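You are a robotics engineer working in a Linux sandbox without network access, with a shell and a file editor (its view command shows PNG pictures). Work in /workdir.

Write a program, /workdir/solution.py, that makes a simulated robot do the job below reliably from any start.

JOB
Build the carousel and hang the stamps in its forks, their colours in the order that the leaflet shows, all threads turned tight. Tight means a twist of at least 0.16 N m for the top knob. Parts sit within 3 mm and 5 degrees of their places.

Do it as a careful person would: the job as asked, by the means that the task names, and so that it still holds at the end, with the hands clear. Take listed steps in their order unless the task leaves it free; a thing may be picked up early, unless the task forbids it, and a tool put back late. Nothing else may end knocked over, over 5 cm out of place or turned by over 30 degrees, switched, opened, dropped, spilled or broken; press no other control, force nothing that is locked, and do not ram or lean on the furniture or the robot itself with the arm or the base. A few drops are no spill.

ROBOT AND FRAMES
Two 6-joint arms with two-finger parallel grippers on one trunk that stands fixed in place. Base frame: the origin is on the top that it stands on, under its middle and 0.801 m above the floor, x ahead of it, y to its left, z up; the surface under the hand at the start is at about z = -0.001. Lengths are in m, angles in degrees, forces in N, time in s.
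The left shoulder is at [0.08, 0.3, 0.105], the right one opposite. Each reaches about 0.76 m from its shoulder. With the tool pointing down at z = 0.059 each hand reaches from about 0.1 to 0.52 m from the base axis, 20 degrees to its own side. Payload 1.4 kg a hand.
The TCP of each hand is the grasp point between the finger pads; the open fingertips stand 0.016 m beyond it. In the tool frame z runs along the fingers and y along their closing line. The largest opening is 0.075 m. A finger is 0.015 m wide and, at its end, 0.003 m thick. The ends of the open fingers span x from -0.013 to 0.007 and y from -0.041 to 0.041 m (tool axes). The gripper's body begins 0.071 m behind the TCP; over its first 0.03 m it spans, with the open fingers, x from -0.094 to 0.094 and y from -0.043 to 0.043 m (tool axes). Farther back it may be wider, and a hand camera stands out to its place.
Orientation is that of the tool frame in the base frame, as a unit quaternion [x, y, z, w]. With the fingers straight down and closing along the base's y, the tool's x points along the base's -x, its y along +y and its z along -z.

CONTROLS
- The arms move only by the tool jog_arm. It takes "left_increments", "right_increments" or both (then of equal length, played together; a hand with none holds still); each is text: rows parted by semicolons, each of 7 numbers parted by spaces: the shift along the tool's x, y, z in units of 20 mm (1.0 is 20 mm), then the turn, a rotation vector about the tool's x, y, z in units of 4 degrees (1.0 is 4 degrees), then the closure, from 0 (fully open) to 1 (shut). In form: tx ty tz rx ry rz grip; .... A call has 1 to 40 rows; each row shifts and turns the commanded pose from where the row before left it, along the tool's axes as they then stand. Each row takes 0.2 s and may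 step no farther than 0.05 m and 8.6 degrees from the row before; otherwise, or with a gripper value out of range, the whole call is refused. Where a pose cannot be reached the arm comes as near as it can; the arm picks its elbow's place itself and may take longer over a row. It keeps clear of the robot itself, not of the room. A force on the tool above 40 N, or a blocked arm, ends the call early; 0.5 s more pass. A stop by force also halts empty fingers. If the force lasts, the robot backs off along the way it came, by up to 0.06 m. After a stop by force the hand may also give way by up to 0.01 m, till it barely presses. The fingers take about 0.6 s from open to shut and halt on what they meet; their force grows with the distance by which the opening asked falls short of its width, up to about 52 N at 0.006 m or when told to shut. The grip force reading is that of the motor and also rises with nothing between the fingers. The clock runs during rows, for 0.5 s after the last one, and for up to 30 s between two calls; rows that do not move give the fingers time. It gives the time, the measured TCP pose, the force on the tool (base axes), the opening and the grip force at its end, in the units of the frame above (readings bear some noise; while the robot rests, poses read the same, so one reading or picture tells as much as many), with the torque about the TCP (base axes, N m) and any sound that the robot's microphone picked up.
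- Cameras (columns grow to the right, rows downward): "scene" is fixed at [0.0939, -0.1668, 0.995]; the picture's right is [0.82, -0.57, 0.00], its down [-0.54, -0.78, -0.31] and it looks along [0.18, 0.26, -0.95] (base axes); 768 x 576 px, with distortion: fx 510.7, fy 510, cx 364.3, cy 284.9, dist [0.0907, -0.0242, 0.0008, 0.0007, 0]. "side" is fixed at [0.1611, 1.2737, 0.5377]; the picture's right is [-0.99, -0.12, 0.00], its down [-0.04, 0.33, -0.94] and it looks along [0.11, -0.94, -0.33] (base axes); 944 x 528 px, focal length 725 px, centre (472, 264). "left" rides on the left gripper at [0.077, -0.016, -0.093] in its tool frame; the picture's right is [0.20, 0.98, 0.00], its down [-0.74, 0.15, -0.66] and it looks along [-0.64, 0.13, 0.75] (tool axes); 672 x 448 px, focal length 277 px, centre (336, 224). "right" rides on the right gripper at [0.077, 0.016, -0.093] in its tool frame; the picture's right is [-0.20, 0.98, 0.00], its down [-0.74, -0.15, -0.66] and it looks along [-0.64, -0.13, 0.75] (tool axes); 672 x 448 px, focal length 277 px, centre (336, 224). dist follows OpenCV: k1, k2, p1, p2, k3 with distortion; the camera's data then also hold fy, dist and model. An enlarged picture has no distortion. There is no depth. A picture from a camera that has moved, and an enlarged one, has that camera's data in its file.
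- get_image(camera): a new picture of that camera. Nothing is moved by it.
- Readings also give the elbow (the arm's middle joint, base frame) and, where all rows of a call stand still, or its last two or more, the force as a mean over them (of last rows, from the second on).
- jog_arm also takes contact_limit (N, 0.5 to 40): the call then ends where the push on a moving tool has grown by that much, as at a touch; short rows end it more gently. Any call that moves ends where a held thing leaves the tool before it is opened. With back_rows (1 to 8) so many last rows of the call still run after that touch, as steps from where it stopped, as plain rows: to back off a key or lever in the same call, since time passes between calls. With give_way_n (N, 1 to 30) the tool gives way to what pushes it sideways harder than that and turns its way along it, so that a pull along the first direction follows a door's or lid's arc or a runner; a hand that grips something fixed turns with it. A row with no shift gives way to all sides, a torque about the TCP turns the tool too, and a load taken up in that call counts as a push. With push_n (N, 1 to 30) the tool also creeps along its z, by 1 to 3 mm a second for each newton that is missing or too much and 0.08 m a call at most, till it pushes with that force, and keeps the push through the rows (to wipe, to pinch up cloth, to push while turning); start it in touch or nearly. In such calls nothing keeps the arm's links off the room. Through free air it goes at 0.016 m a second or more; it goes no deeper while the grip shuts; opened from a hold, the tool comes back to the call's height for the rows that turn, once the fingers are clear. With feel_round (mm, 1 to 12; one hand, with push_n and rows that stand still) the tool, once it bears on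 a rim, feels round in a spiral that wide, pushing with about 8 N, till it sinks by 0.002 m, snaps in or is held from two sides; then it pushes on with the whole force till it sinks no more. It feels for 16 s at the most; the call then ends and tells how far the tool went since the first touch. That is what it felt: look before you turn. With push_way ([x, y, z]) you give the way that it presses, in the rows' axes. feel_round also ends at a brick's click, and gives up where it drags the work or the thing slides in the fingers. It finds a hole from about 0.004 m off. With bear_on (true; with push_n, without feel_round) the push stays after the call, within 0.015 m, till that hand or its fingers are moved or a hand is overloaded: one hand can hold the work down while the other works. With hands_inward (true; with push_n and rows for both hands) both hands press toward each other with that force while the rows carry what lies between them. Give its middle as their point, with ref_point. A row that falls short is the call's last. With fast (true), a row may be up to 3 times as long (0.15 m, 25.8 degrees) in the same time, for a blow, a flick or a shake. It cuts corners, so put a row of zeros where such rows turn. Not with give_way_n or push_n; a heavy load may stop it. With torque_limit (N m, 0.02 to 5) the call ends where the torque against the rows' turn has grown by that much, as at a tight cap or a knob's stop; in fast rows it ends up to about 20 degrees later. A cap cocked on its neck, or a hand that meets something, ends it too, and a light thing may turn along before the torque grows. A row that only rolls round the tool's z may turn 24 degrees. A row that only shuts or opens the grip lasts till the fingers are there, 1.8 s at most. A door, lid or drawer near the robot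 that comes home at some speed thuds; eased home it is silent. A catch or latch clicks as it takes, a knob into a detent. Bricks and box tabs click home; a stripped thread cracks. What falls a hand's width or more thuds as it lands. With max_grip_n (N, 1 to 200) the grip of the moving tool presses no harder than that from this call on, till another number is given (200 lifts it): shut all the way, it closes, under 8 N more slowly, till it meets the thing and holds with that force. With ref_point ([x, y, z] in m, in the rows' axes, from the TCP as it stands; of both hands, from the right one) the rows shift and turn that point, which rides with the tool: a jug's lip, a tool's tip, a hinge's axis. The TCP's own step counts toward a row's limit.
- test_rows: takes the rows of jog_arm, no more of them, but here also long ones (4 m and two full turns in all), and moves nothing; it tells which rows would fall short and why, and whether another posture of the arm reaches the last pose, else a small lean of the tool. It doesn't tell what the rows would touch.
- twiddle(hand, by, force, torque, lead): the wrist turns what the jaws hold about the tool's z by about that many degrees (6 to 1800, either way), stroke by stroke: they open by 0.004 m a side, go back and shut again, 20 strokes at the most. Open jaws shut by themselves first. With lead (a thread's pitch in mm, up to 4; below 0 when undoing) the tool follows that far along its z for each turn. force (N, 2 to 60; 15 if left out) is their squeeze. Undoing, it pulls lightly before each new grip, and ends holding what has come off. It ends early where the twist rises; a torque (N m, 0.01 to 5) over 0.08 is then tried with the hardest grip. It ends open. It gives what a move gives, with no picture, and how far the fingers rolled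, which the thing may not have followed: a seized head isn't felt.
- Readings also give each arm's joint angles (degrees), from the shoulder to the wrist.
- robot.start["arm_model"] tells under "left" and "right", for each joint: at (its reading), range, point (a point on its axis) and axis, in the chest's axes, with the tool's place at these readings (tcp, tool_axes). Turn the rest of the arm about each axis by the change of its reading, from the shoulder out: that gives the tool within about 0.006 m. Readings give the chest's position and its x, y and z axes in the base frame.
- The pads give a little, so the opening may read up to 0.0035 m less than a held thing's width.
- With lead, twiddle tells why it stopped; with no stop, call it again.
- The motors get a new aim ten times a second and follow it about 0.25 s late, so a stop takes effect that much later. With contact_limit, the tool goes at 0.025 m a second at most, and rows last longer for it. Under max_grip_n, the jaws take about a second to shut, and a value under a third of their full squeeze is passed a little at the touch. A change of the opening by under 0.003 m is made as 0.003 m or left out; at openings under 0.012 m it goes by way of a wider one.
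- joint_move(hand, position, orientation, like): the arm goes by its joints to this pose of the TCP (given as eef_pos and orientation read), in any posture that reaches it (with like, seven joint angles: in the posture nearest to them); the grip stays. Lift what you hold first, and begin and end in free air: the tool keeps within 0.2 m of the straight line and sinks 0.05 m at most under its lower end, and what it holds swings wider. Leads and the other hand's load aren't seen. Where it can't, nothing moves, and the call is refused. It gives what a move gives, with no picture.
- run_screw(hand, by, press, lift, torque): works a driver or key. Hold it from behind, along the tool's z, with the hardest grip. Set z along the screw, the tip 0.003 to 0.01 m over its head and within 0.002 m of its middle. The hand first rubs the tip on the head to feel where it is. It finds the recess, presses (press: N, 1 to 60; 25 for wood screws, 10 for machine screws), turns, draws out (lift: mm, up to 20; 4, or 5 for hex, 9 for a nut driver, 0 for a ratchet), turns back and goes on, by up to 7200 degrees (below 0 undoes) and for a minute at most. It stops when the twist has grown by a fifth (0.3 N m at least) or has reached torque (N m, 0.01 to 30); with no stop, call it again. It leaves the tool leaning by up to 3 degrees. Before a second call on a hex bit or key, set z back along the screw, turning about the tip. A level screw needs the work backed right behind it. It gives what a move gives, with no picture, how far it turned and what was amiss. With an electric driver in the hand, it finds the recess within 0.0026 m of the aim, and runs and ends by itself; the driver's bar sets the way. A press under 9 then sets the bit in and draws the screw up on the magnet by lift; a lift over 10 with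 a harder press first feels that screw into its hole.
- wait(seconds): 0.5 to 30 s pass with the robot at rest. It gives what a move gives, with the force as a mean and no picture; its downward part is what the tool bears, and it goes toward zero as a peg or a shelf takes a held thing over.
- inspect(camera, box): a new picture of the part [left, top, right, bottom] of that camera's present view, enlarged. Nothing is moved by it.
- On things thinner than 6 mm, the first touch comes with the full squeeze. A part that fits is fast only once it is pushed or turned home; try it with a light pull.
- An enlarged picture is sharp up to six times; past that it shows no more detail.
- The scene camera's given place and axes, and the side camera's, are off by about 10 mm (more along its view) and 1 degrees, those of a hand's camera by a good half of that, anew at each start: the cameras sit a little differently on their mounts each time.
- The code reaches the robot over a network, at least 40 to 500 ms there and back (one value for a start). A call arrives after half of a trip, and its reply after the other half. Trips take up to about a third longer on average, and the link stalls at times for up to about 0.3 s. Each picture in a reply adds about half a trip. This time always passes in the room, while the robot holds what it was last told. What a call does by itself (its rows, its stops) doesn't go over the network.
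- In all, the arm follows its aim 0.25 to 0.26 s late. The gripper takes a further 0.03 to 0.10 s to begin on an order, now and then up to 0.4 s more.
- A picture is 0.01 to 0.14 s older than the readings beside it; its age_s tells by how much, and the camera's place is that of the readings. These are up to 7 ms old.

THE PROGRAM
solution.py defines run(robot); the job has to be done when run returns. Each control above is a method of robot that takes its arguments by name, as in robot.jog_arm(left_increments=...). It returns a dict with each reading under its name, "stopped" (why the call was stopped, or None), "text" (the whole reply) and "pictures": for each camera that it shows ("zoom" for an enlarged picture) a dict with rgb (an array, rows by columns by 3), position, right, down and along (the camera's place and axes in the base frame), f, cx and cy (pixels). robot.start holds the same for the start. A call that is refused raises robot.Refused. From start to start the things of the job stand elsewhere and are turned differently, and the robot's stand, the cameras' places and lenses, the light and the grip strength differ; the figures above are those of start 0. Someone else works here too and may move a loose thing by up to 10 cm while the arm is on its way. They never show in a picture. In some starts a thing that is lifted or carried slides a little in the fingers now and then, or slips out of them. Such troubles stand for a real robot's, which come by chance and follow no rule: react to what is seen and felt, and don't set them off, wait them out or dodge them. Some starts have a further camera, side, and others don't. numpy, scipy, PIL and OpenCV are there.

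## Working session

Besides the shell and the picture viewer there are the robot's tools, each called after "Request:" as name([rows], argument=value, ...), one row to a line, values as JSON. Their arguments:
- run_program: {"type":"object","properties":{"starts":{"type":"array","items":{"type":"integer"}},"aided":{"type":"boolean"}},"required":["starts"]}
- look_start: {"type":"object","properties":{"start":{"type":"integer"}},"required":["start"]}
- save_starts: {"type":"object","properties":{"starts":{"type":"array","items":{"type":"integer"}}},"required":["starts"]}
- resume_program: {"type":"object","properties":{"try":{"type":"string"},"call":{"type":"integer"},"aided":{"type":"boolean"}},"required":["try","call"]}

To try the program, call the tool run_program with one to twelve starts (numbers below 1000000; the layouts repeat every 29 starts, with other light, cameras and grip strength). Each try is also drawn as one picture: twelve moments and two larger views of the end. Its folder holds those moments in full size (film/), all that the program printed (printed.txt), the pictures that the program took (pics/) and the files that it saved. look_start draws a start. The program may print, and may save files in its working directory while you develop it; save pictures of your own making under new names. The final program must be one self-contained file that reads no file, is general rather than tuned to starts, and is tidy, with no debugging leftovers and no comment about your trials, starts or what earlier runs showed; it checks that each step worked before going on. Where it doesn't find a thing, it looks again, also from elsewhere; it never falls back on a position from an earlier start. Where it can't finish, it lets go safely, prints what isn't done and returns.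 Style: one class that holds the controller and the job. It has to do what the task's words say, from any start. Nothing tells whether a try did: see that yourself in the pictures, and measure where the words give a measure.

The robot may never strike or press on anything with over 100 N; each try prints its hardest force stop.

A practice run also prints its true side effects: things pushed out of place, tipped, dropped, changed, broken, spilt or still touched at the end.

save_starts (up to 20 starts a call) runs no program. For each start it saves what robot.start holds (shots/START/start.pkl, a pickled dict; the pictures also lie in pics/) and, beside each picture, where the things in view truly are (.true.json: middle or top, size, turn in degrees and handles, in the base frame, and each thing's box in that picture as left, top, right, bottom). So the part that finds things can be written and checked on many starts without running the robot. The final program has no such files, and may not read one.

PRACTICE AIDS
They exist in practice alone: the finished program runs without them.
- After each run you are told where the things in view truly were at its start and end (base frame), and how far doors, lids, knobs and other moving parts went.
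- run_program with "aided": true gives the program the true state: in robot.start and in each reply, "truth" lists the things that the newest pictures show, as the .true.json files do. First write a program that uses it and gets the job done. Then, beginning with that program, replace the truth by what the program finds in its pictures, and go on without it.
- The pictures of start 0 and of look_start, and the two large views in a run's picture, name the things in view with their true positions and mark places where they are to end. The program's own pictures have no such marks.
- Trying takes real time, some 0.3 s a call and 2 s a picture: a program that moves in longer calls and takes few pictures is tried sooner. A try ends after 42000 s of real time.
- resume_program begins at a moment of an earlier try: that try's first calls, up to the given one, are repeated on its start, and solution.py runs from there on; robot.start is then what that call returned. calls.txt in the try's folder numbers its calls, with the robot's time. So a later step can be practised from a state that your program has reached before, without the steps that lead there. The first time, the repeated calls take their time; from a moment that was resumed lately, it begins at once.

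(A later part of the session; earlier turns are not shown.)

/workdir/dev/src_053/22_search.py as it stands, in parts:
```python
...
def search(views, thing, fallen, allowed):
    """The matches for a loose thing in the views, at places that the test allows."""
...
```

View /workdir/runs/053_start76/film.png

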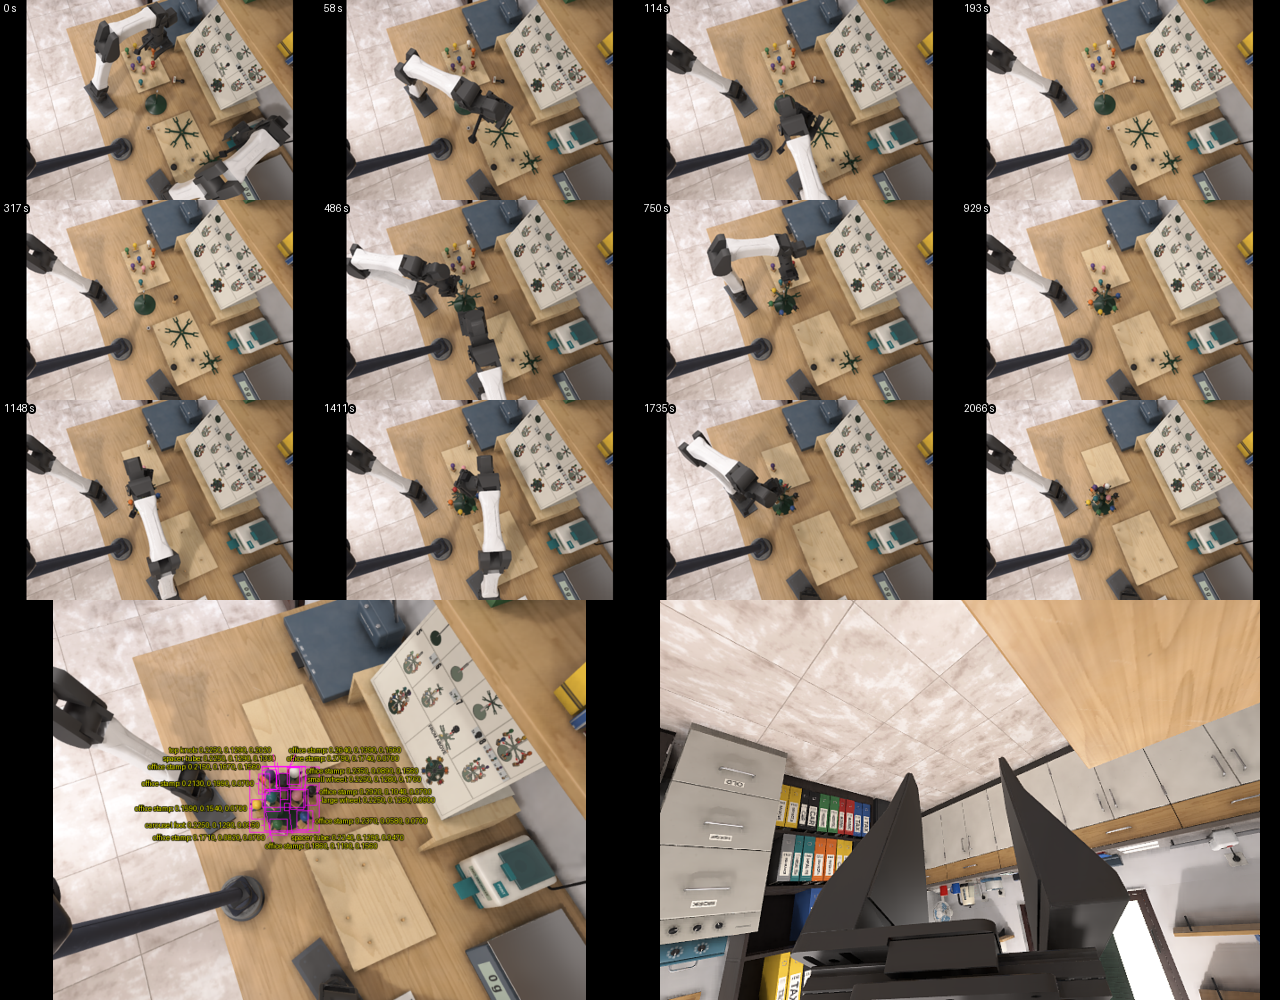

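```bash
cd /workdir && cat dev/pl.py dev/pm.py; tail -n 260 runs/053_start45/calls.txt | cut -c1-70 | awk '{printf "%s | ", $0} NR%4==0 {print ""}' | head -80; ls runs/053_start45/pics | wc -l; ls runs/053_start45/pics | tail -4
```

```text
# list pictures: pl.py run from to
import json,glob,os,sys
d=glob.glob('/workdir/runs/'+sys.argv[1]+'*')[0]
L=sorted((int(os.path.basename(f).split('_')[0]),f) for f in glob.glob(d+'/pics/*_zoom.json'))
out=[];last=None
for n,f in L:
    if int(sys.argv[2])<=n<=int(sys.argv[3]):
        p=json.load(open(f))['position']; k='S' if p[2]>0.7 else 'h'
        if k=='S' and last=='S': out[-1]=out[-1].split('-')[0]+f'-{n}'
        else: out.append(f'S{n}' if k=='S' else f'{n}({p[0]*100:.0f},{p[1]*100:.0f},{p[2]*100:.0f})')
        last=k
print(' '.join(out))
# montage of a run's pictures: pm.py run cols width n1 n2 ...
import sys,json,glob,cv2,numpy as np
sys.path.insert(0,'/workdir/dev'); from mont import mont
d=glob.glob('/workdir/runs/'+sys.argv[1]+'*')[0]; ims=[]
for n in sys.argv[4:]:
    f=d+'/pics/%03d_zoom'%int(n); im=cv2.imread(f+'.png')
    im=(255*(im/255.)**0.8).astype('u1')
    ims.append(im if json.load(open(f+'.json'))['position'][2]>0.7 else im[::-1,::-1].copy())
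mont(ims,'/workdir/dev/m1.png',int(sys.argv[2]),int(sys.argv[3]),sys.argv[4:])
1088 1207.7 s jog_arm | 1089 1208.5 s jog_arm | 1090 1209.3 s jog_arm | 1091 1210.3 s jog_arm | 
1092 1211.3 s jog_arm | 1093 1213.4 s jog_arm | 1094 1213.5 s inspect | 1095 1214.3 s test_rows | 
1096 1214.4 s test_rows | 1097 1214.5 s test_rows | 1098 1214.9 s test_rows | 1099 1215.0 s test_rows | 
1100 1215.1 s test_rows | 1101 1215.4 s test_rows | 1102 1215.5 s test_rows | 1103 1215.6 s test_rows | 
1104 1215.7 s test_rows | 1105 1215.8 s test_rows | 1106 1216.0 s test_rows | 1107 1216.1 s test_rows | 
1108 1216.2 s test_rows | 1109 1216.3 s test_rows | 1110 1216.5 s test_rows | 1111 1220.0 s jog_arm | 
1112 1220.1 s inspect | 1113 1222.0 s jog_arm | 1114 1222.9 s jog_arm | 1115 1223.0 s inspect | 
1116 1224.5 s jog_arm | 1117 1225.6 s jog_arm | 1118 1227.7 s jog_arm | 1119 1227.8 s inspect | 
1120 1229.4 s test_rows | 1121 1237.8 s jog_arm | 1122 1237.9 s inspect | 1123 1238.3 s inspect | 
1124 1240.3 s jog_arm | 1125 1240.4 s inspect | 1126 1241.9 s jog_arm | 1127 1244.1 s jog_arm | 
1128 1244.2 s inspect | 1129 1246.1 s jog_arm | 1130 1246.9 s jog_arm | 1131 1247.7 s jog_arm | 
1132 1248.5 s jog_arm | 1133 1249.5 s jog_arm | 1134 1250.6 s jog_arm | 1135 1252.6 s jog_arm | 
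1136 1252.7 s inspect | 1137 1254.0 s test_rows | 1138 1254.1 s test_rows | 1139 1254.2 s test_rows | 
1140 1254.3 s test_rows | 1141 1254.5 s test_rows | 1142 1254.6 s test_rows | 1143 1254.7 s test_rows | 
1144 1254.9 s test_rows | 1145 1255.0 s test_rows | 1146 1255.5 s test_rows | 1147 1258.7 s jog_arm | 
1148 1258.8 s inspect | 1149 1260.0 s jog_arm | 1150 1260.1 s inspect | 1151 1261.5 s jog_arm | 
1152 1262.3 s jog_arm | 1153 1263.3 s jog_arm | 1154 1264.2 s jog_arm | 1155 1264.3 s inspect | 
1156 1264.6 s inspect | 1157 1270.5 s jog_arm | 1158 1270.6 s inspect | 1159 1272.6 s jog_arm | 
1160 1273.4 s jog_arm | 1161 1274.2 s jog_arm | 1162 1275.0 s jog_arm | 1163 1276.0 s jog_arm | 
1164 1277.1 s jog_arm | 1165 1279.1 s jog_arm | 1166 1279.2 s inspect | 1167 1280.5 s test_rows | 
1168 1280.6 s test_rows | 1169 1280.7 s test_rows | 1170 1280.9 s test_rows | 1171 1281.0 s test_rows | 
1172 1281.2 s test_rows | 1173 1281.3 s test_rows | 1174 1281.4 s test_rows | 1175 1281.5 s test_rows | 
1176 1281.9 s test_rows | 1177 1284.3 s jog_arm | 1178 1284.4 s inspect | 1179 1285.6 s jog_arm | 
1180 1285.7 s inspect | 1181 1287.1 s jog_arm | 1182 1288.0 s jog_arm | 1183 1288.8 s jog_arm | 
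1184 1289.6 s jog_arm | 1185 1290.6 s jog_arm | 1186 1291.4 s jog_arm | 1187 1291.5 s inspect | 
1188 1291.9 s inspect | 1189 1297.3 s jog_arm | 1190 1297.4 s inspect | 1191 1299.1 s jog_arm | 
1192 1299.9 s jog_arm | 1193 1300.7 s jog_arm | 1194 1301.7 s jog_arm | 1195 1302.8 s jog_arm | 
1196 1304.8 s jog_arm | 1197 1305.0 s inspect | 1198 1306.3 s test_rows | 1199 1306.4 s test_rows | 
1200 1306.6 s test_rows | 1201 1306.7 s test_rows | 1202 1306.8 s test_rows | 1203 1307.0 s test_rows | 
1204 1307.1 s test_rows | 1205 1307.2 s test_rows | 1206 1307.3 s test_rows | 1207 1307.6 s test_rows | 
1208 1313.0 s jog_arm | 1209 1313.1 s inspect | 1210 1315.0 s jog_arm | 1211 1315.8 s jog_arm | 
1212 1316.0 s inspect | 1213 1317.5 s jog_arm | 1214 1318.3 s jog_arm | 1215 1319.1 s jog_arm | 
1216 1320.1 s jog_arm | 1217 1322.2 s jog_arm | 1218 1322.3 s inspect | 1219 1322.7 s test_rows | 
1220 1325.3 s jog_arm | 1221 1325.4 s inspect | 1222 1325.7 s inspect | 1223 1328.2 s jog_arm | 
1224 1328.3 s inspect | 1225 1330.2 s jog_arm | 1226 1332.5 s jog_arm | 1227 1332.6 s inspect | 
1228 1334.9 s jog_arm | 1229 1335.7 s jog_arm | 1230 1336.6 s jog_arm | 1231 1337.4 s jog_arm | 
1232 1338.4 s jog_arm | 1233 1339.4 s jog_arm | 1234 1341.5 s jog_arm | 1235 1341.6 s inspect | 
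1236 1343.0 s test_rows | 1237 1343.2 s test_rows | 1238 1343.3 s test_rows | 1239 1343.7 s test_rows | 
1240 1345.0 s jog_arm | 1241 1345.1 s inspect | 1242 1346.3 s jog_arm | 1243 1346.5 s inspect | 
1244 1348.1 s jog_arm | 1245 1348.9 s jog_arm | 1246 1349.7 s jog_arm | 1247 1350.5 s jog_arm | 
1248 1351.5 s jog_arm | 1249 1352.3 s jog_arm | 1250 1352.5 s inspect | 1251 1352.8 s inspect | 
1252 1356.8 s jog_arm | 1253 1357.0 s inspect | 1254 1359.3 s jog_arm | 1255 1360.1 s jog_arm | 
1256 1360.9 s jog_arm | 1257 1361.7 s jog_arm | 1258 1362.7 s jog_arm | 1259 1363.7 s jog_arm | 
1260 1365.7 s jog_arm | 1261 1365.8 s inspect | 1262 1367.3 s test_rows | 1263 1367.4 s test_rows | 
1264 1367.5 s test_rows | 1265 1367.7 s test_rows | 1266 1371.5 s jog_arm | 1267 1371.7 s inspect | 
1268 1373.6 s jog_arm | 1269 1373.7 s inspect | 1270 1375.0 s jog_arm | 1271 1375.8 s jog_arm | 
1272 1376.8 s jog_arm | 1273 1378.9 s jog_arm | 1274 1379.0 s inspect | 1275 1379.4 s test_rows | 
1276 1383.6 s jog_arm | 1277 1383.7 s inspect | 1278 1384.6 s inspect | 1279 1388.0 s jog_arm | 
1280 1388.2 s inspect | 1281 1391.5 s jog_arm | 1282 1393.7 s jog_arm | 1283 1393.8 s inspect | 
1284 1396.5 s jog_arm | 1285 1397.4 s jog_arm | 1286 1398.2 s jog_arm | 1287 1399.0 s jog_arm | 
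1288 1400.0 s jog_arm | 1289 1401.1 s jog_arm | 1290 1403.1 s jog_arm | 1291 1403.2 s inspect | 
1292 1404.7 s test_rows | 1293 1410.3 s jog_arm | 1294 1410.4 s inspect | 1295 1412.4 s inspect | 
1296 1415.9 s test_rows | 1297 1422.7 s jog_arm | 1298 1422.9 s test_rows | 1299 1430.6 s jog_arm | 
1300 1430.7 s inspect | 1301 1430.8 s inspect | 1302 1431.0 s inspect | 1303 1433.8 s inspect | 
1304 1434.0 s inspect | 1305 1434.2 s inspect | 1306 1437.4 s inspect | 1307 1437.5 s inspect | 
1308 1437.7 s inspect | 1309 1440.8 s inspect | 1310 1441.0 s inspect | 1311 1441.2 s inspect | 
1312 1443.8 s inspect | 1313 1444.0 s inspect | 1314 1444.2 s inspect | 1315 1447.0 s inspect | 
1316 1447.2 s inspect | 1317 1447.3 s inspect | 1318 1450.5 s inspect | 1319 1450.7 s inspect | 
1320 1450.9 s inspect | 1321 1454.7 s inspect | 1322 1454.9 s inspect | 1323 1455.1 s inspect | 
1324 1459.5 s inspect | 1325 1459.6 s inspect | 1326 1459.8 s inspect | 1327 1463.8 s inspect | 
1328 1463.9 s inspect | 1329 1464.1 s inspect | 1330 1468.5 s jog_arm | 1331 1468.7 s test_rows | 
1332 1475.5 s jog_arm | 1333 1476.5 s jog_arm | 1334 1476.7 s test_rows | 1335 1484.3 s jog_arm | 
1336 1484.5 s inspect | 1337 1487.0 s inspect | 1338 1491.1 s inspect | 1339 1491.3 s inspect | 
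1340 1491.4 s inspect | 1341 1491.6 s inspect | 1342 1491.8 s inspect | 1343 1492.0 s inspect | 
1344 1492.2 s inspect | 1345 1492.4 s inspect | 1346 1492.5 s inspect | 1347 1492.7 s inspect | 
692
984_zoom.json
984_zoom.png
992_zoom.json
992_zoom.png
```

```bash
cd /workdir && cat src/40_sense.py
```

```text
    # -------------------------------------------------------------------- looking

    def camera_pose(self, camera, told=None):
        """Where a camera truly is, now or when it is told to be at a pose."""
        if camera not in SIDE:
            return self.scene_error @ picture_pose(self.robot.start["pictures"][camera])
        arm = self.arms[camera]
        joints = self.joints(camera) if told is None else arm_joints(camera, told @ inv(arm.told_mount))
        return self.frames(camera, joints)[-1] @ arm.mount

    def snap(self, camera, point, radius):
        """A new picture, enlarged to show a ball of that radius round the point."""
        whole = view_of(self.robot.start["pictures"][camera], self.camera_pose(camera))
        distance = max((point - whole.eye) @ whole.pose[:3, 2], 0.05)
        share = whole.f * radius * norm(point - whole.eye) / distance ** 2 / whole.size[1]
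        half = whole.size * np.clip(share, 1 / 12, 1 / 2)
        middle = np.clip(project(whole, point), half, whole.size - half)
        box = [round(edge) for edge in np.r_[middle - half, middle + half]]
        picture = self.robot.inspect(camera=camera, box=box)["pictures"]["zoom"]
        view = view_of(picture, self.camera_pose(camera, picture_pose(picture)))
        view.camera, view.told = camera, picture_pose(picture)
        view.aim, view.radius, view.distance = point, radius, distance
        return view

    def look(self, camera, point, radius):
        return studied(self.snap(camera, point, radius))

    def tiles(self):
        """The scene camera's views of the whole work top."""
        whole = view_of(self.robot.start["pictures"]["scene"], self.camera_pose("scene"))
        points = np.array(list(product((0.11, 0.38), np.linspace(-0.46, 0.58, 5), [0.03])))
        return [self.look("scene", point, 0.22) for point in points
                if in_frame(whole, project(whole, point), -60)]

    def allows(self, thing, place):
        """Whether a loose thing can be at a place, going by what else is known to be there."""
        taken = [(apply(other.pose, KINDS[other.kind].spot * UP), 0.017) for other in self.known()
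                 if other is not thing and other.holder is None]
        if thing.holder and not thing.doubtful:
            taken.append((self.foot.pose[:3, 3], 0.14))
        return (distance_to(self.fixtures, place) > 0
                and sum(norm((place - miss)[:2]) < 0.012 for miss in thing.misses) < 2
                and all(norm((place - spot)[:2]) > room for spot, room in taken))

    def sightings(self, thing, views):
        """Matches for a loose thing in closer views of the best leads, the likelier ones first."""
        allowed, shape, poor = partial(self.allows, thing), shape_of(thing.kind), []
        for fallen in (False, True):
            checked = []
            for lead in best_first(search(views, thing, fallen, allowed)):
                place = apply(lead.pose, shape.middle)
                if lead.score < 0.3 or len(checked) == 3:
                    break
                if all(norm(place - other) > 0.02 for other in checked):
                    checked.append(place)
                    view = self.look(lead.view.camera, place, shape.size + 0.045)
                    flat, aslant = close_search(view, thing, allowed)
                    bar = max([KINDS[thing.kind].sure] + [match.score for match in flat]) + 0.12
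                    yield from [match for match in aslant if match.score > bar] + flat
                    poor += aslant
        yield from best_first(poor)

    def find(self, thing, views):
        """Look for a loose thing in the views. Tell whether it was found."""
        for match in self.sightings(thing, views):
            if match.score > KINDS[thing.kind].sure:
                thing.holder, thing.doubtful = None, False
                thing.pose = grounded(match.view, thing.kind, match.pose)
                return True
        return False

    def note_pegs(self, views):
        """Note the pegs that stand free on their board."""
        def explains(thing):
            if thing.kind in STACK:
                return norm((top - self.pose_of(thing)[:3, 3])[:2]) < 0.012
            beyond = on_level(view, project(view, top), 0)
            return hidden([beyond], view.eye, thing.kind, self.pose_of(thing), 0.005)[0]

        self.pegs, peg = [], lathe((4, 3), (4, -3), (4, -9), sides=6) * MM
        for view, top in spots(views, PEGS - 0.003, MM, dowels):
            if not any(map(explains, self.known())):
                self.pegs.append(top + peg)

    # ------------------------------------------------------------------ measuring

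    def screens(self, view, thing):
        """The bodies that may hide a part of a thing in a view."""
        def cone(kind, pose):
            way = apply(pose, shape_of(kind).middle) - view.eye
            return unit(way), np.arcsin(min(shape_of(kind).size / norm(way), 1))

        bodies = [(other.kind, self.pose_of(other)) for other in self.known() if other is not thing]
        for hand in SIDE:
            bodies += gripper_bodies(self.tool(hand), self.width(hand))
        axis, spread = cone(thing.kind, self.pose_of(thing))
        return [body for body in bodies
                if cone(*body)[0] @ axis > np.cos(cone(*body)[1] + spread)]

    def match(self, view, thing):
        """The best match of a thing in a view, near where it is believed to be.

        Where that is poor, a held thing may have slid, spun or swung in the fingers, a wheel may
        have rocked on the rod, and the loose knob may stand on its other end.
        """
        def best_of(spins, swings, depths):
            poses = [shift(depth * unit(centre - view.eye)) @ turn(swing, norm(swing), centre)
                     @ turn(UP, spin, centre) @ pose
                     for spin, swing, depth in product(spins, swings, depths)]
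            return best_match(view, kind, poses, screens, doubt, pivot)

        pose, screens, held = self.pose_of(thing), self.screens(view, thing), in_hand(thing)
        kind = thing.kind if held else guise(thing.kind, pose)
        if thing is self.foot and self.stack_height() > 2 * TUBE:
            kind, screens = "column", [body for body in screens if body[0] != "tube"]
        pivot = UP * np.clip(apply(inv(pose), view.aim)[2], 0, 2 * shape_of(thing.kind).middle[2])
        centre, hinge = apply(pose, pivot), self.frame_of(thing.holder)[:3, 1]
        doubt = [0.004] * 3 + ([4, 4, 5] if held or is_aslant(pose) or thing.doubtful else [1, 1, 5])
        period = min(KINDS[thing.kind].period or 96 * is_lying(pose), 96)
        spins = sorted(range(-period // 2, period // 2 + 1, 3 if thing.kind in FORKS else 8), key=abs)
        swings = np.outer(sorted(range(-42, 43, 7), key=abs), hinge)
        if thing.kind in FORKS and thing.holder == view.camera:
            stages = [(spins, [swing / 2], [0]) for swing in swings] + [(spins, swings, [0])]
        elif held:
            stages = [([0], swings[:5], DEPTHS), ([0], swings, SLIDES), (spins, swings, [0])]
        elif thing.kind in FORKS:
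            level = offset(pose, upright(pose))[3:]
            rocks = [level] + [level + ROCKING * heading(angle) for angle in range(0, 360, 60)]
            stages = [(spins, [0 * UP], DEPTHS), (spins[:7], rocks, [0])]
        else:
            stages = [(spins[:3], [0 * UP], DEPTHS)]
        if thing.kind == "knob" and not thing.holder:
            stages.append(([0], [180 * pose[:3, 0]], DEPTHS))
        best = Record(score=-1)
        for stage in stages:
            if best.score < CLEARLY_SEEN:
                best = best_first([best, best_of(*stage)])[0]
        best.thing, best.centre = thing, centre
        best.step = offset(pose @ shift(pivot), best.pose @ shift(pivot))
        return best

    def measure(self, cameras, thing, parts, point, radius):
        """Set a thing's pose and the carousel's right by new pictures. Return what was seen.

        The first camera counts as true, the others only for how the things lie to each other.
        The carousel is judged by the given parts; it moves as one, but for the turn of its wheels.
        """
        views = [self.look(camera, point, radius) for camera in cameras]
        matches = [(k, self.match(view, one)) for k, view in enumerate(views)
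                   for one in filter(None, [thing] + parts)]
        matches = [(k, match) for k, match in matches if match.score > SEEN]
        doubt = np.r_[[0.004, 0.004, 0.002, 0.3, 0.3, 0.001], [0.004] * 3 + [5] * 3,
                      [1e-6] * 3 + [1e-4] * 3, ([0.003] * 3 + [0.4] * 3) * (len(views) - 1)]
        weight = np.diag(doubt ** -2.0)
        wish = -weight[2] * self.foot.pose[2, 3] / 2
        for k, match in matches:
            chosen = np.zeros(len(doubt) // 6)
            chosen[[int(match.thing is thing), 2 + k]] = 1
            slopes = np.kron(chosen, leverage(match.centre - point))
            firm = match.thing in (thing, self.foot)
            trust = blurred(match.weight, MATCH_DOUBT if firm else PLAY_ON_ROD)
            weight, wish = weight + slopes.T @ trust @ slopes, wish + slopes.T @ trust @ match.step
        steps, seen = np.linalg.solve(weight, wish).reshape(-1, 6), []
        pose = thing and nudge(shift(point), steps[1]) @ shift(-point) @ self.pose_of(thing)
        self.foot.pose = shift(steps[0, :3]) @ self.foot.pose
        self.foot.pose[2, 3] = np.clip(self.foot.pose[2, 3], -0.012, 0.012)
        for _, match in matches:
            if match.thing not in seen:
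                seen.append(match.thing)
                if match.thing in parts and match.thing.kind in FORKS:
                    match.thing.pose = nudge(match.thing.pose, np.r_[0, 0, 0, match.step[3:]])
        if thing in seen:
            self.put(thing, thing.holder, pose)
        return seen

    # ---------------------------------------------------------------- calibration

    def see_fingertips(self, hand):
        """Where the hand's camera has the point between the open fingertips, and how surely."""
        tool = self.tool(hand)
        view = self.look(hand, apply(tool, FINGERTIPS), 0.042)
        guesses = [rough_match(view, "open jaws", shift(depth * view.pose[:3, 2]) @ tool, (), 0.018,
                               -0.014)[1] for depth in np.linspace(-0.015, 0.015, 7)]
        doubt = [0.005] * 3 + [0.5] * 3
        match = best_first(fine_match(view, "open jaws", guess, (), doubt, FINGERTIPS, -0.014)
                           for guess in guesses)[0]
        return match.score, apply(inv(view.pose) @ match.pose, FINGERTIPS)

    def viewpoints(self, hand, count):
        """Postures, as unlike each other as can be, from which a hand's camera sees the work."""
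        rng, obstacles, choices = np.random.default_rng(0), self.obstacles(hand), []
        for _ in range(900):
            way, reach, height, tilt, roll, aside = rng.uniform((-75, 0.17, 0.14, -5, -55, -0.25),
                                                                (65, 0.45, 0.3, 55, 55, 0.25))
            place = arm_base(hand) * (1, 1, 0) + reach * heading(way * SIDE[hand]) + height * UP
            facing = bearing(self.foot.pose[:3, 3] + (0.15, aside, 0) - place)
            joints = self.joints_for(hand, tool_pose(place, facing, tilt, roll))
            if (joint_margin(joints) > 6 and self.frames(hand, joints)[:, 2, 3].max() < 0.48
                    and self.clearance(hand, joints, obstacles) > MARGIN):
                choices.append(joints)
        chosen = choices[:1]
        while len(chosen) < min(count, len(choices)):
            chosen.append(choices[cdist(choices, chosen).min(1).argmax()])
        tour = [self.joints(hand)]
        while chosen:
            tour.append(chosen.pop(np.argmin([travel(tour[-1], joints) for joints in chosen])))
        return tour[1:]

    def calibrate(self):
        """Find the errors of the arms and cameras, and make the work top the level z = 0."""
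        self.scene_error, self.fixtures = np.eye(4), robot_fixtures(np.eye(4))
        for berth in PARKING:
            self.park(berth)
            views = self.tiles()
            if self.find(self.foot, views):
                break
        else:
            raise RuntimeError("the foot is nowhere to be seen")
        views += [self.snap("scene", self.foot.pose[:3, 3] + (0.2, aside, 0.24), 0.14)
                  for aside in (-0.12, 0.1)]
        self.fixtures.append(unexplored_room())
        tips = {}
        for hand, arm in self.arms.items():
            seen, arm.opening = [], FULL_OPENING
            for number, joints in enumerate(self.viewpoints(hand, 14)):
                postures = self.route(hand, joints)
                if postures and self.play(hand, postures):
                    view = self.snap(hand, apply(self.camera_pose(hand), 0.3 * UP), 1)
                    view.mount = arm.told_mount
                    view.joints = arm_joints(hand, view.told @ inv(view.mount))
                    views.append(view)
                if number % 3 == 0:
                    seen.append(self.see_fingertips(hand))
            clearest = sorted(seen, key=lambda pair: -pair[0])[:3]
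            tips[hand] = arm.told_mount, np.median([point for _, point in clearest], 0)
            self.park()
        errors, points = adjust(views, tips)
        self.scene_error = views[0].pose @ inv(views[0].told)
        place = apply(self.scene_error, self.foot.pose[:3, 3])
        views = [view for view in views if in_frame(view, project(view, place))]
        foot, scatter = locate_foot(shift(place), views)
        self.calibrations += 1
        if max(scatter / 0.003, lean(foot) / 1.6) > self.calibrations:
            raise RuntimeError("the cameras do not agree")
        level = shift(-foot[2, 3] * UP) @ upright(foot) @ inv(foot)
        self.scene_error, self.fixtures = level @ self.scene_error, robot_fixtures(level)
        for hand, arm in self.arms.items():
            mount, arm.offsets, base = errors[hand].reshape(3, 6)
            arm.mount, arm.stand = nudge(arm.told_mount, mount), level @ stand_of(hand, base)
        self.foot.pose = shift((level @ foot)[:3, 3])
        return apply(level, points)

    def read_leaflet(self, points):
        """The colours for each wheel, from the leaflet's view from above."""
        sheet = sheet_frame(points)
        if sheet is None:
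            raise RuntimeError("the leaflet is nowhere to be seen")
        for camera in ("scene", "right", "left"):
            if camera in SIDE:
                outward = SIDE[camera] * bearing(sheet[:3, 3] - arm_base(camera))
                self.go(camera, posture(camera, outward, 0.2, 0.3, 65), FULL_OPENING)
            for drawing in dark_drawings(self.snap(camera, sheet[:3, 3], 0.22), sheet):
                plan = read_plan(self.snap(camera, drawing[:3, 3], 0.075), drawing)
                if plan:
                    self.fixtures += desk_fixtures(drawing)
                    return plan
        raise RuntimeError("the leaflet cannot be read")
```

```bash
cd /workdir && python3 dev/pm.py 053_start45 4 400 1136 1166 1197 1235 1261 1291 1324 1325 1326 1321 1322 1323
```

```text
[ WARN:0@0.012] global loadsave.cpp:275 findDecoder imread_('/workdir/runs/053_start45/pics/1136_zoom.png'): can't open/read file: check file path/integrity
Traceback (most recent call last):
  File "/workdir/dev/pm.py", line 7, in <module>
    im=(255*(im/255.)**0.8).astype('u1')
             ~~^~~~~
TypeError: unsupported operand type(s) for /: 'NoneType' and 'float'
```

View /workdir/dev/m1.png

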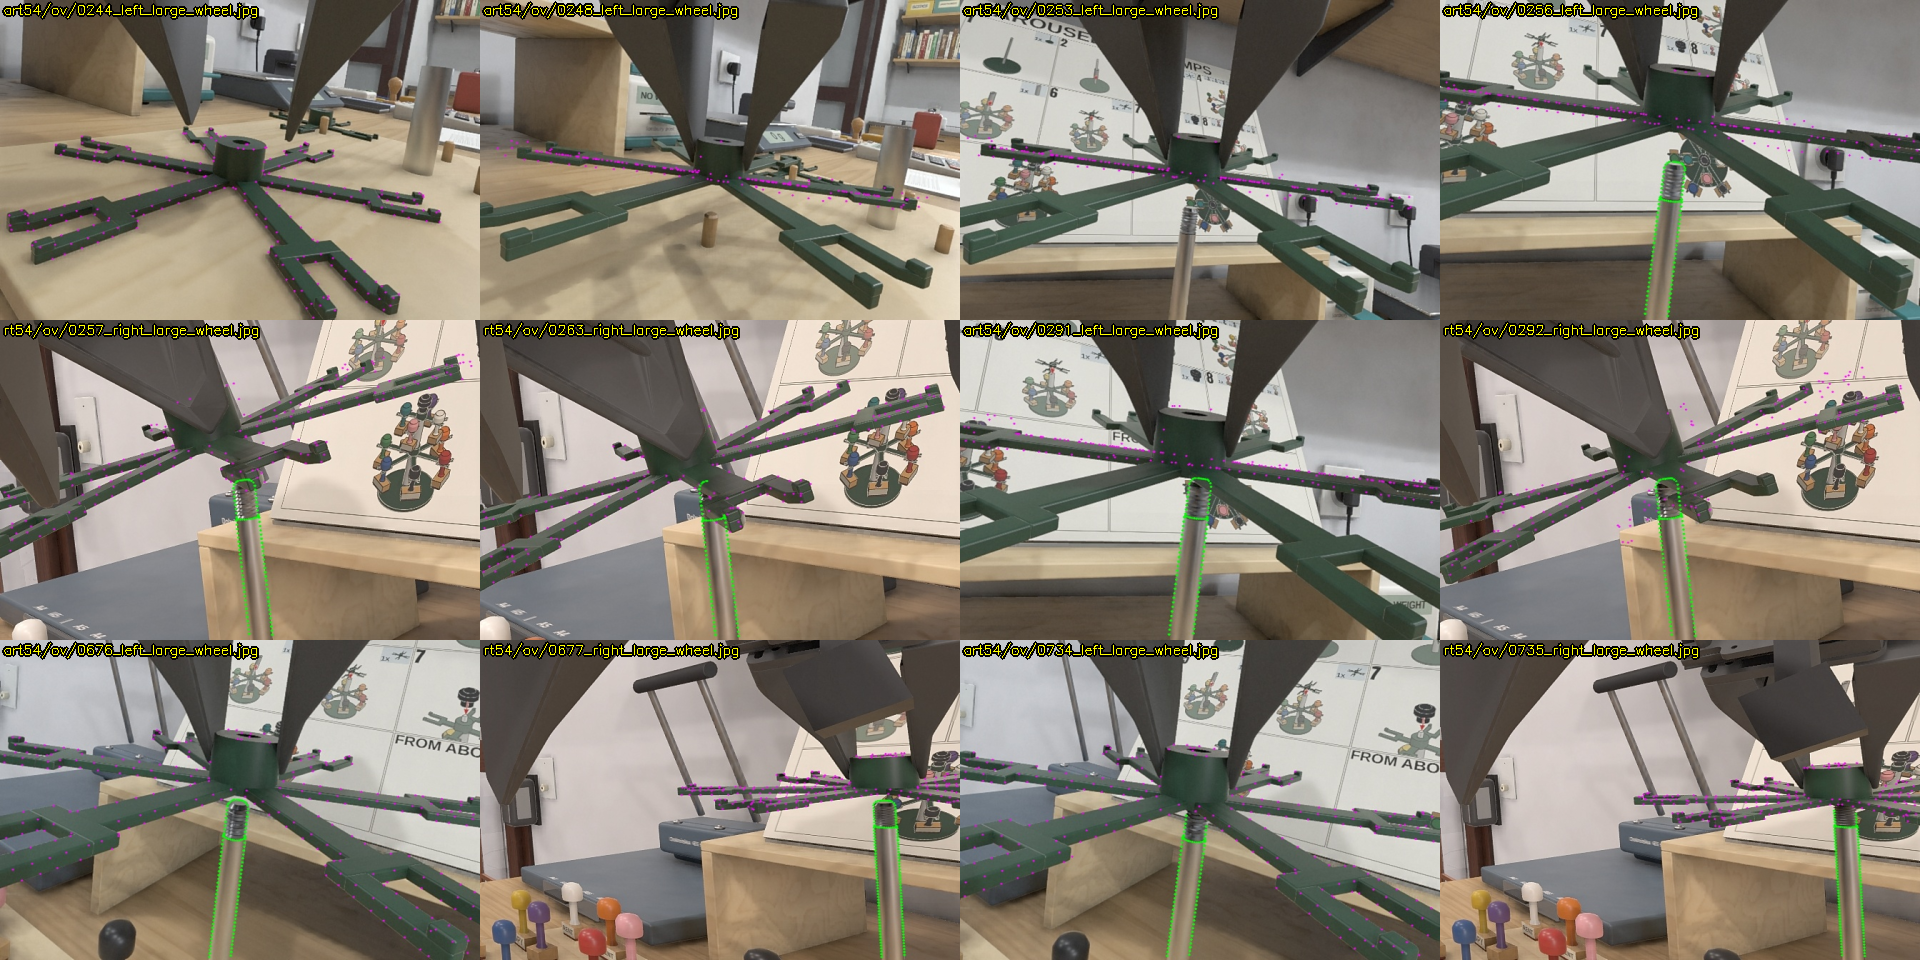

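```bash
cd /workdir && python3 dev/pl.py 053_start45 1000 1400
```

```text
1001(22,14,26) 1010(22,14,26) 1021(23,14,26) 1032(22,14,26) 1044(23,14,26) 1055(22,14,26) 1070(23,15,26) 1090(13,55,17) 1092(14,55,12) 1099(15,56,14) 1102(12,27,24) 1103(12,27,24) 1107(13,27,24) 1110(15,26,24) 1116(14,26,26) 1134(14,21,26) 1137(14,21,25) 1141(16,22,23) 1142(16,22,23) 1144(23,38,23) 1151(21,40,25) 1169(1,46,17) 1172(1,46,12) 1176(3,47,14) 1179(12,17,24) 1180(12,17,24) 1183(14,17,24) 1186(16,17,24) 1194(14,16,26) 1206(22,39,25) 1208(21,39,24) 1213(22,38,22) 1214(22,38,22) 1216(15,22,23) 1224(14,22,26) 1236(17,34,25) 1238(17,34,24) 1245(18,33,23) 1246(18,33,23) 1248(17,15,24) 1255(14,14,26) 1268(5,46,16) 1271(6,46,12) 1277(8,47,14) 1280(17,37,23) 1281(17,37,23) 1283(18,36,23) 1286(19,34,23) 1294(18,35,25) 1300(18,36,25) 1302(18,36,24) 1309(19,35,23) 1310(19,35,23) 1312(15,27,23) 1320(14,28,26) 1326(21,25,22) 1328(21,25,17) 1334(21,26,19) 1337(25,35,27) 1338(25,35,27) 1340(25,34,27) 1343(23,32,27) 1351(21,31,29) S1354-1360 1361(8,28,25) 1362(18,1,24) S1363 1364(8,28,25) 1365(18,1,24) S1366 1367(8,28,25) 1368(18,1,24) S1369 1370(8,28,25) 1371(18,1,24) S1372 1373(8,28,25) 1374(18,1,24) S1375 1376(8,28,25) 1377(18,1,24) S1378 1380(8,28,25) 1381(18,1,24) S1382 1383(8,28,25) 1384(18,1,24) S1385 1386(8,28,25) 1387(18,1,24) S1388 1389(8,28,25) 1390(18,1,24) S1397-1400
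```

```bash
cd /workdir && python3 dev/pm.py 053_start45 4 400 1294 1312 1320 1338 1340 1343 1351 1385
```

```text
(no output)
```

View /workdir/dev/m1.png

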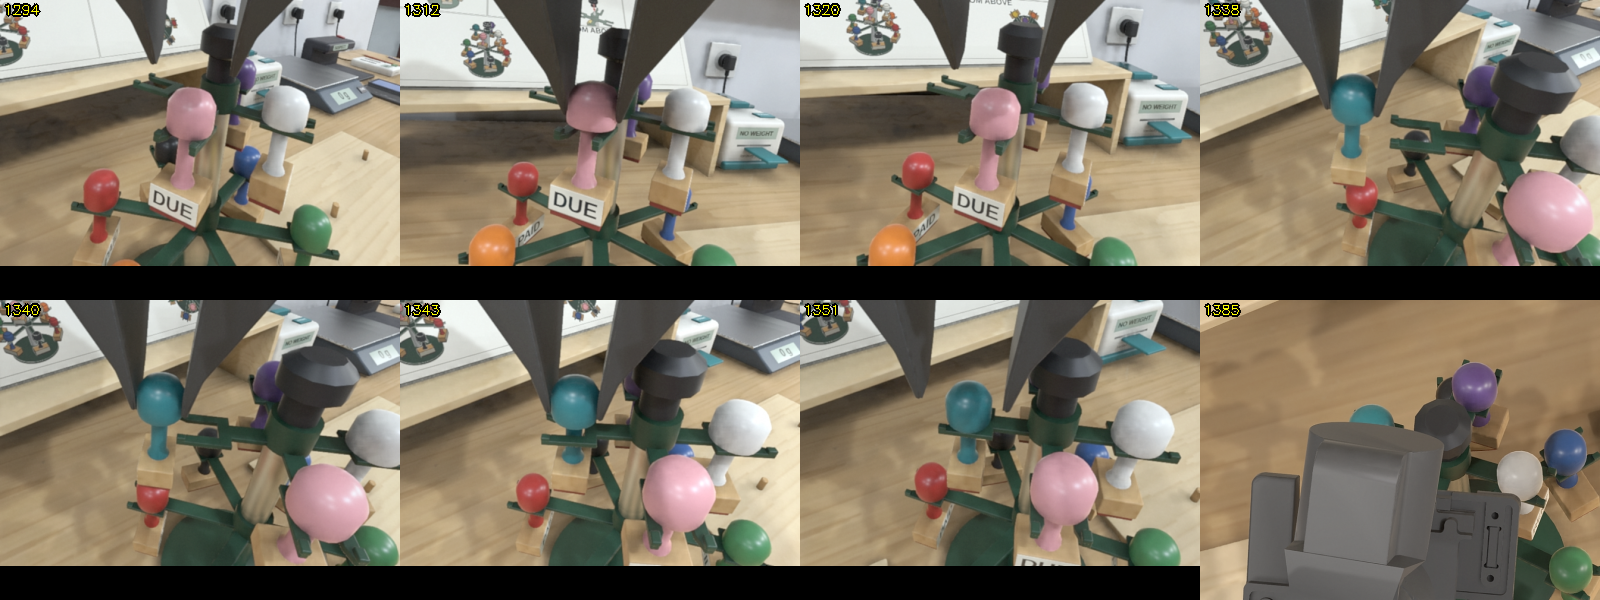

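```bash
cd /workdir && cat > dev/obl.py <<'EOF'
import re,glob,numpy as np,sys
def wrap(a,p=360): return (a+p/2)%p-p/2
rows=[]
for f in sorted(glob.glob('runs/0[3-9]*/log.txt')):
    run=int(f[5:8]); foot=None; cur=None
    for l in open(f):
        m=re.search(r'PICK (.*?) (left|right) cost (\S+) .*place (-?\d+)/(-?\d+) \[(.*?)\] \[(.*?)\] (-?\d+)',l)
        if m or 'INSP' in l or 'Looking' in l or 'SHIFT' in l:
            if cur and cur.get('n',0)>=3 and 'Looking' not in l: rows.append(cur)
            cur=None
        if 'SHIFTED' in l: foot=np.array(re.search(r'SHIFTED \[(.*?)\]',l)[1].split(),float)
        if m:
            g=np.array(m[7].split(),float)
            if 'stamp' not in m[1]:
                if g[2]>50: foot=g
            elif foot is not None and g[2]>38 and np.hypot(*(g-foot)[:2])<85:
                d=foot-g; cur=dict(run=f[5:-8],r0=run,name=m[1],small=g[2]>100,obl=abs(wrap(np.degrees(np.arctan2(d[1],d[0]))-int(m[4]))),cost=float(m[3]),n=0)
        m=re.search(r' fork \[(.*?)\].*true r(\S+) yaw (\S+)',l)
        if m and cur: cur.update(r=float(m[2]),yaw=float(m[3]),n=cur['n']+1)
for lo,hi in((30,50),(51,99)):
  for small in (False,True):
    for a,b in((0,15),(15,30),(30,45),(45,60),(60,75),(75,120)):
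        R=np.array([(r['r'],abs(r['yaw'])) for r in rows if lo<=r['r0']<=hi and r['small']==small and a<=r['obl']<b])
        if len(R): print(lo,'small' if small else 'large',a,b,len(R),'r med %.1f'%np.median(R[:,0]),'>1.5:',(R[:,0]>1.5).sum(),'yaw>3:',(R[:,1]>3).sum(), R[:,0] if len(R)<12 else '')
EOF
python3 dev/obl.py
```

```text
30 large 0 15 57 r med -1.2 >1.5: 0 yaw>3: 5 
30 large 15 30 16 r med -0.8 >1.5: 0 yaw>3: 0 
30 large 30 45 5 r med -1.2 >1.5: 0 yaw>3: 0 [-1.4 -0.6 -1.9 -1.2 -1. ]
30 large 45 60 1 r med -1.7 >1.5: 0 yaw>3: 0 [-1.7]
30 large 60 75 2 r med -0.8 >1.5: 0 yaw>3: 0 [-0.6 -1. ]
30 large 75 120 1 r med -1.1 >1.5: 0 yaw>3: 0 [-1.1]
30 small 0 15 27 r med -1.0 >1.5: 1 yaw>3: 3 
30 small 15 30 25 r med -0.4 >1.5: 0 yaw>3: 2 
30 small 30 45 17 r med 0.1 >1.5: 2 yaw>3: 0 
30 small 45 60 2 r med -0.6 >1.5: 0 yaw>3: 0 [-0.4 -0.8]
30 small 60 75 2 r med -0.9 >1.5: 0 yaw>3: 0 [-1.  -0.8]
51 large 0 15 93 r med -1.2 >1.5: 1 yaw>3: 0 
51 large 15 30 19 r med -0.7 >1.5: 1 yaw>3: 0 
51 large 30 45 14 r med -0.9 >1.5: 0 yaw>3: 0 
51 large 60 75 1 r med -0.8 >1.5: 0 yaw>3: 0 [-0.8]
51 small 0 15 52 r med -0.7 >1.5: 3 yaw>3: 2 
51 small 15 30 26 r med -0.5 >1.5: 2 yaw>3: 0 
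51 small 30 45 16 r med -0.8 >1.5: 0 yaw>3: 0 
51 small 45 60 10 r med -0.8 >1.5: 1 yaw>3: 1 [-1.6 -1.4  4.3 -0.5 -0.7 -1.  -1.1 -0.5 -0.1 -1. ]
51 small 60 75 2 r med -0.7 >1.5: 0 yaw>3: 1 [-0.8 -0.6]
```

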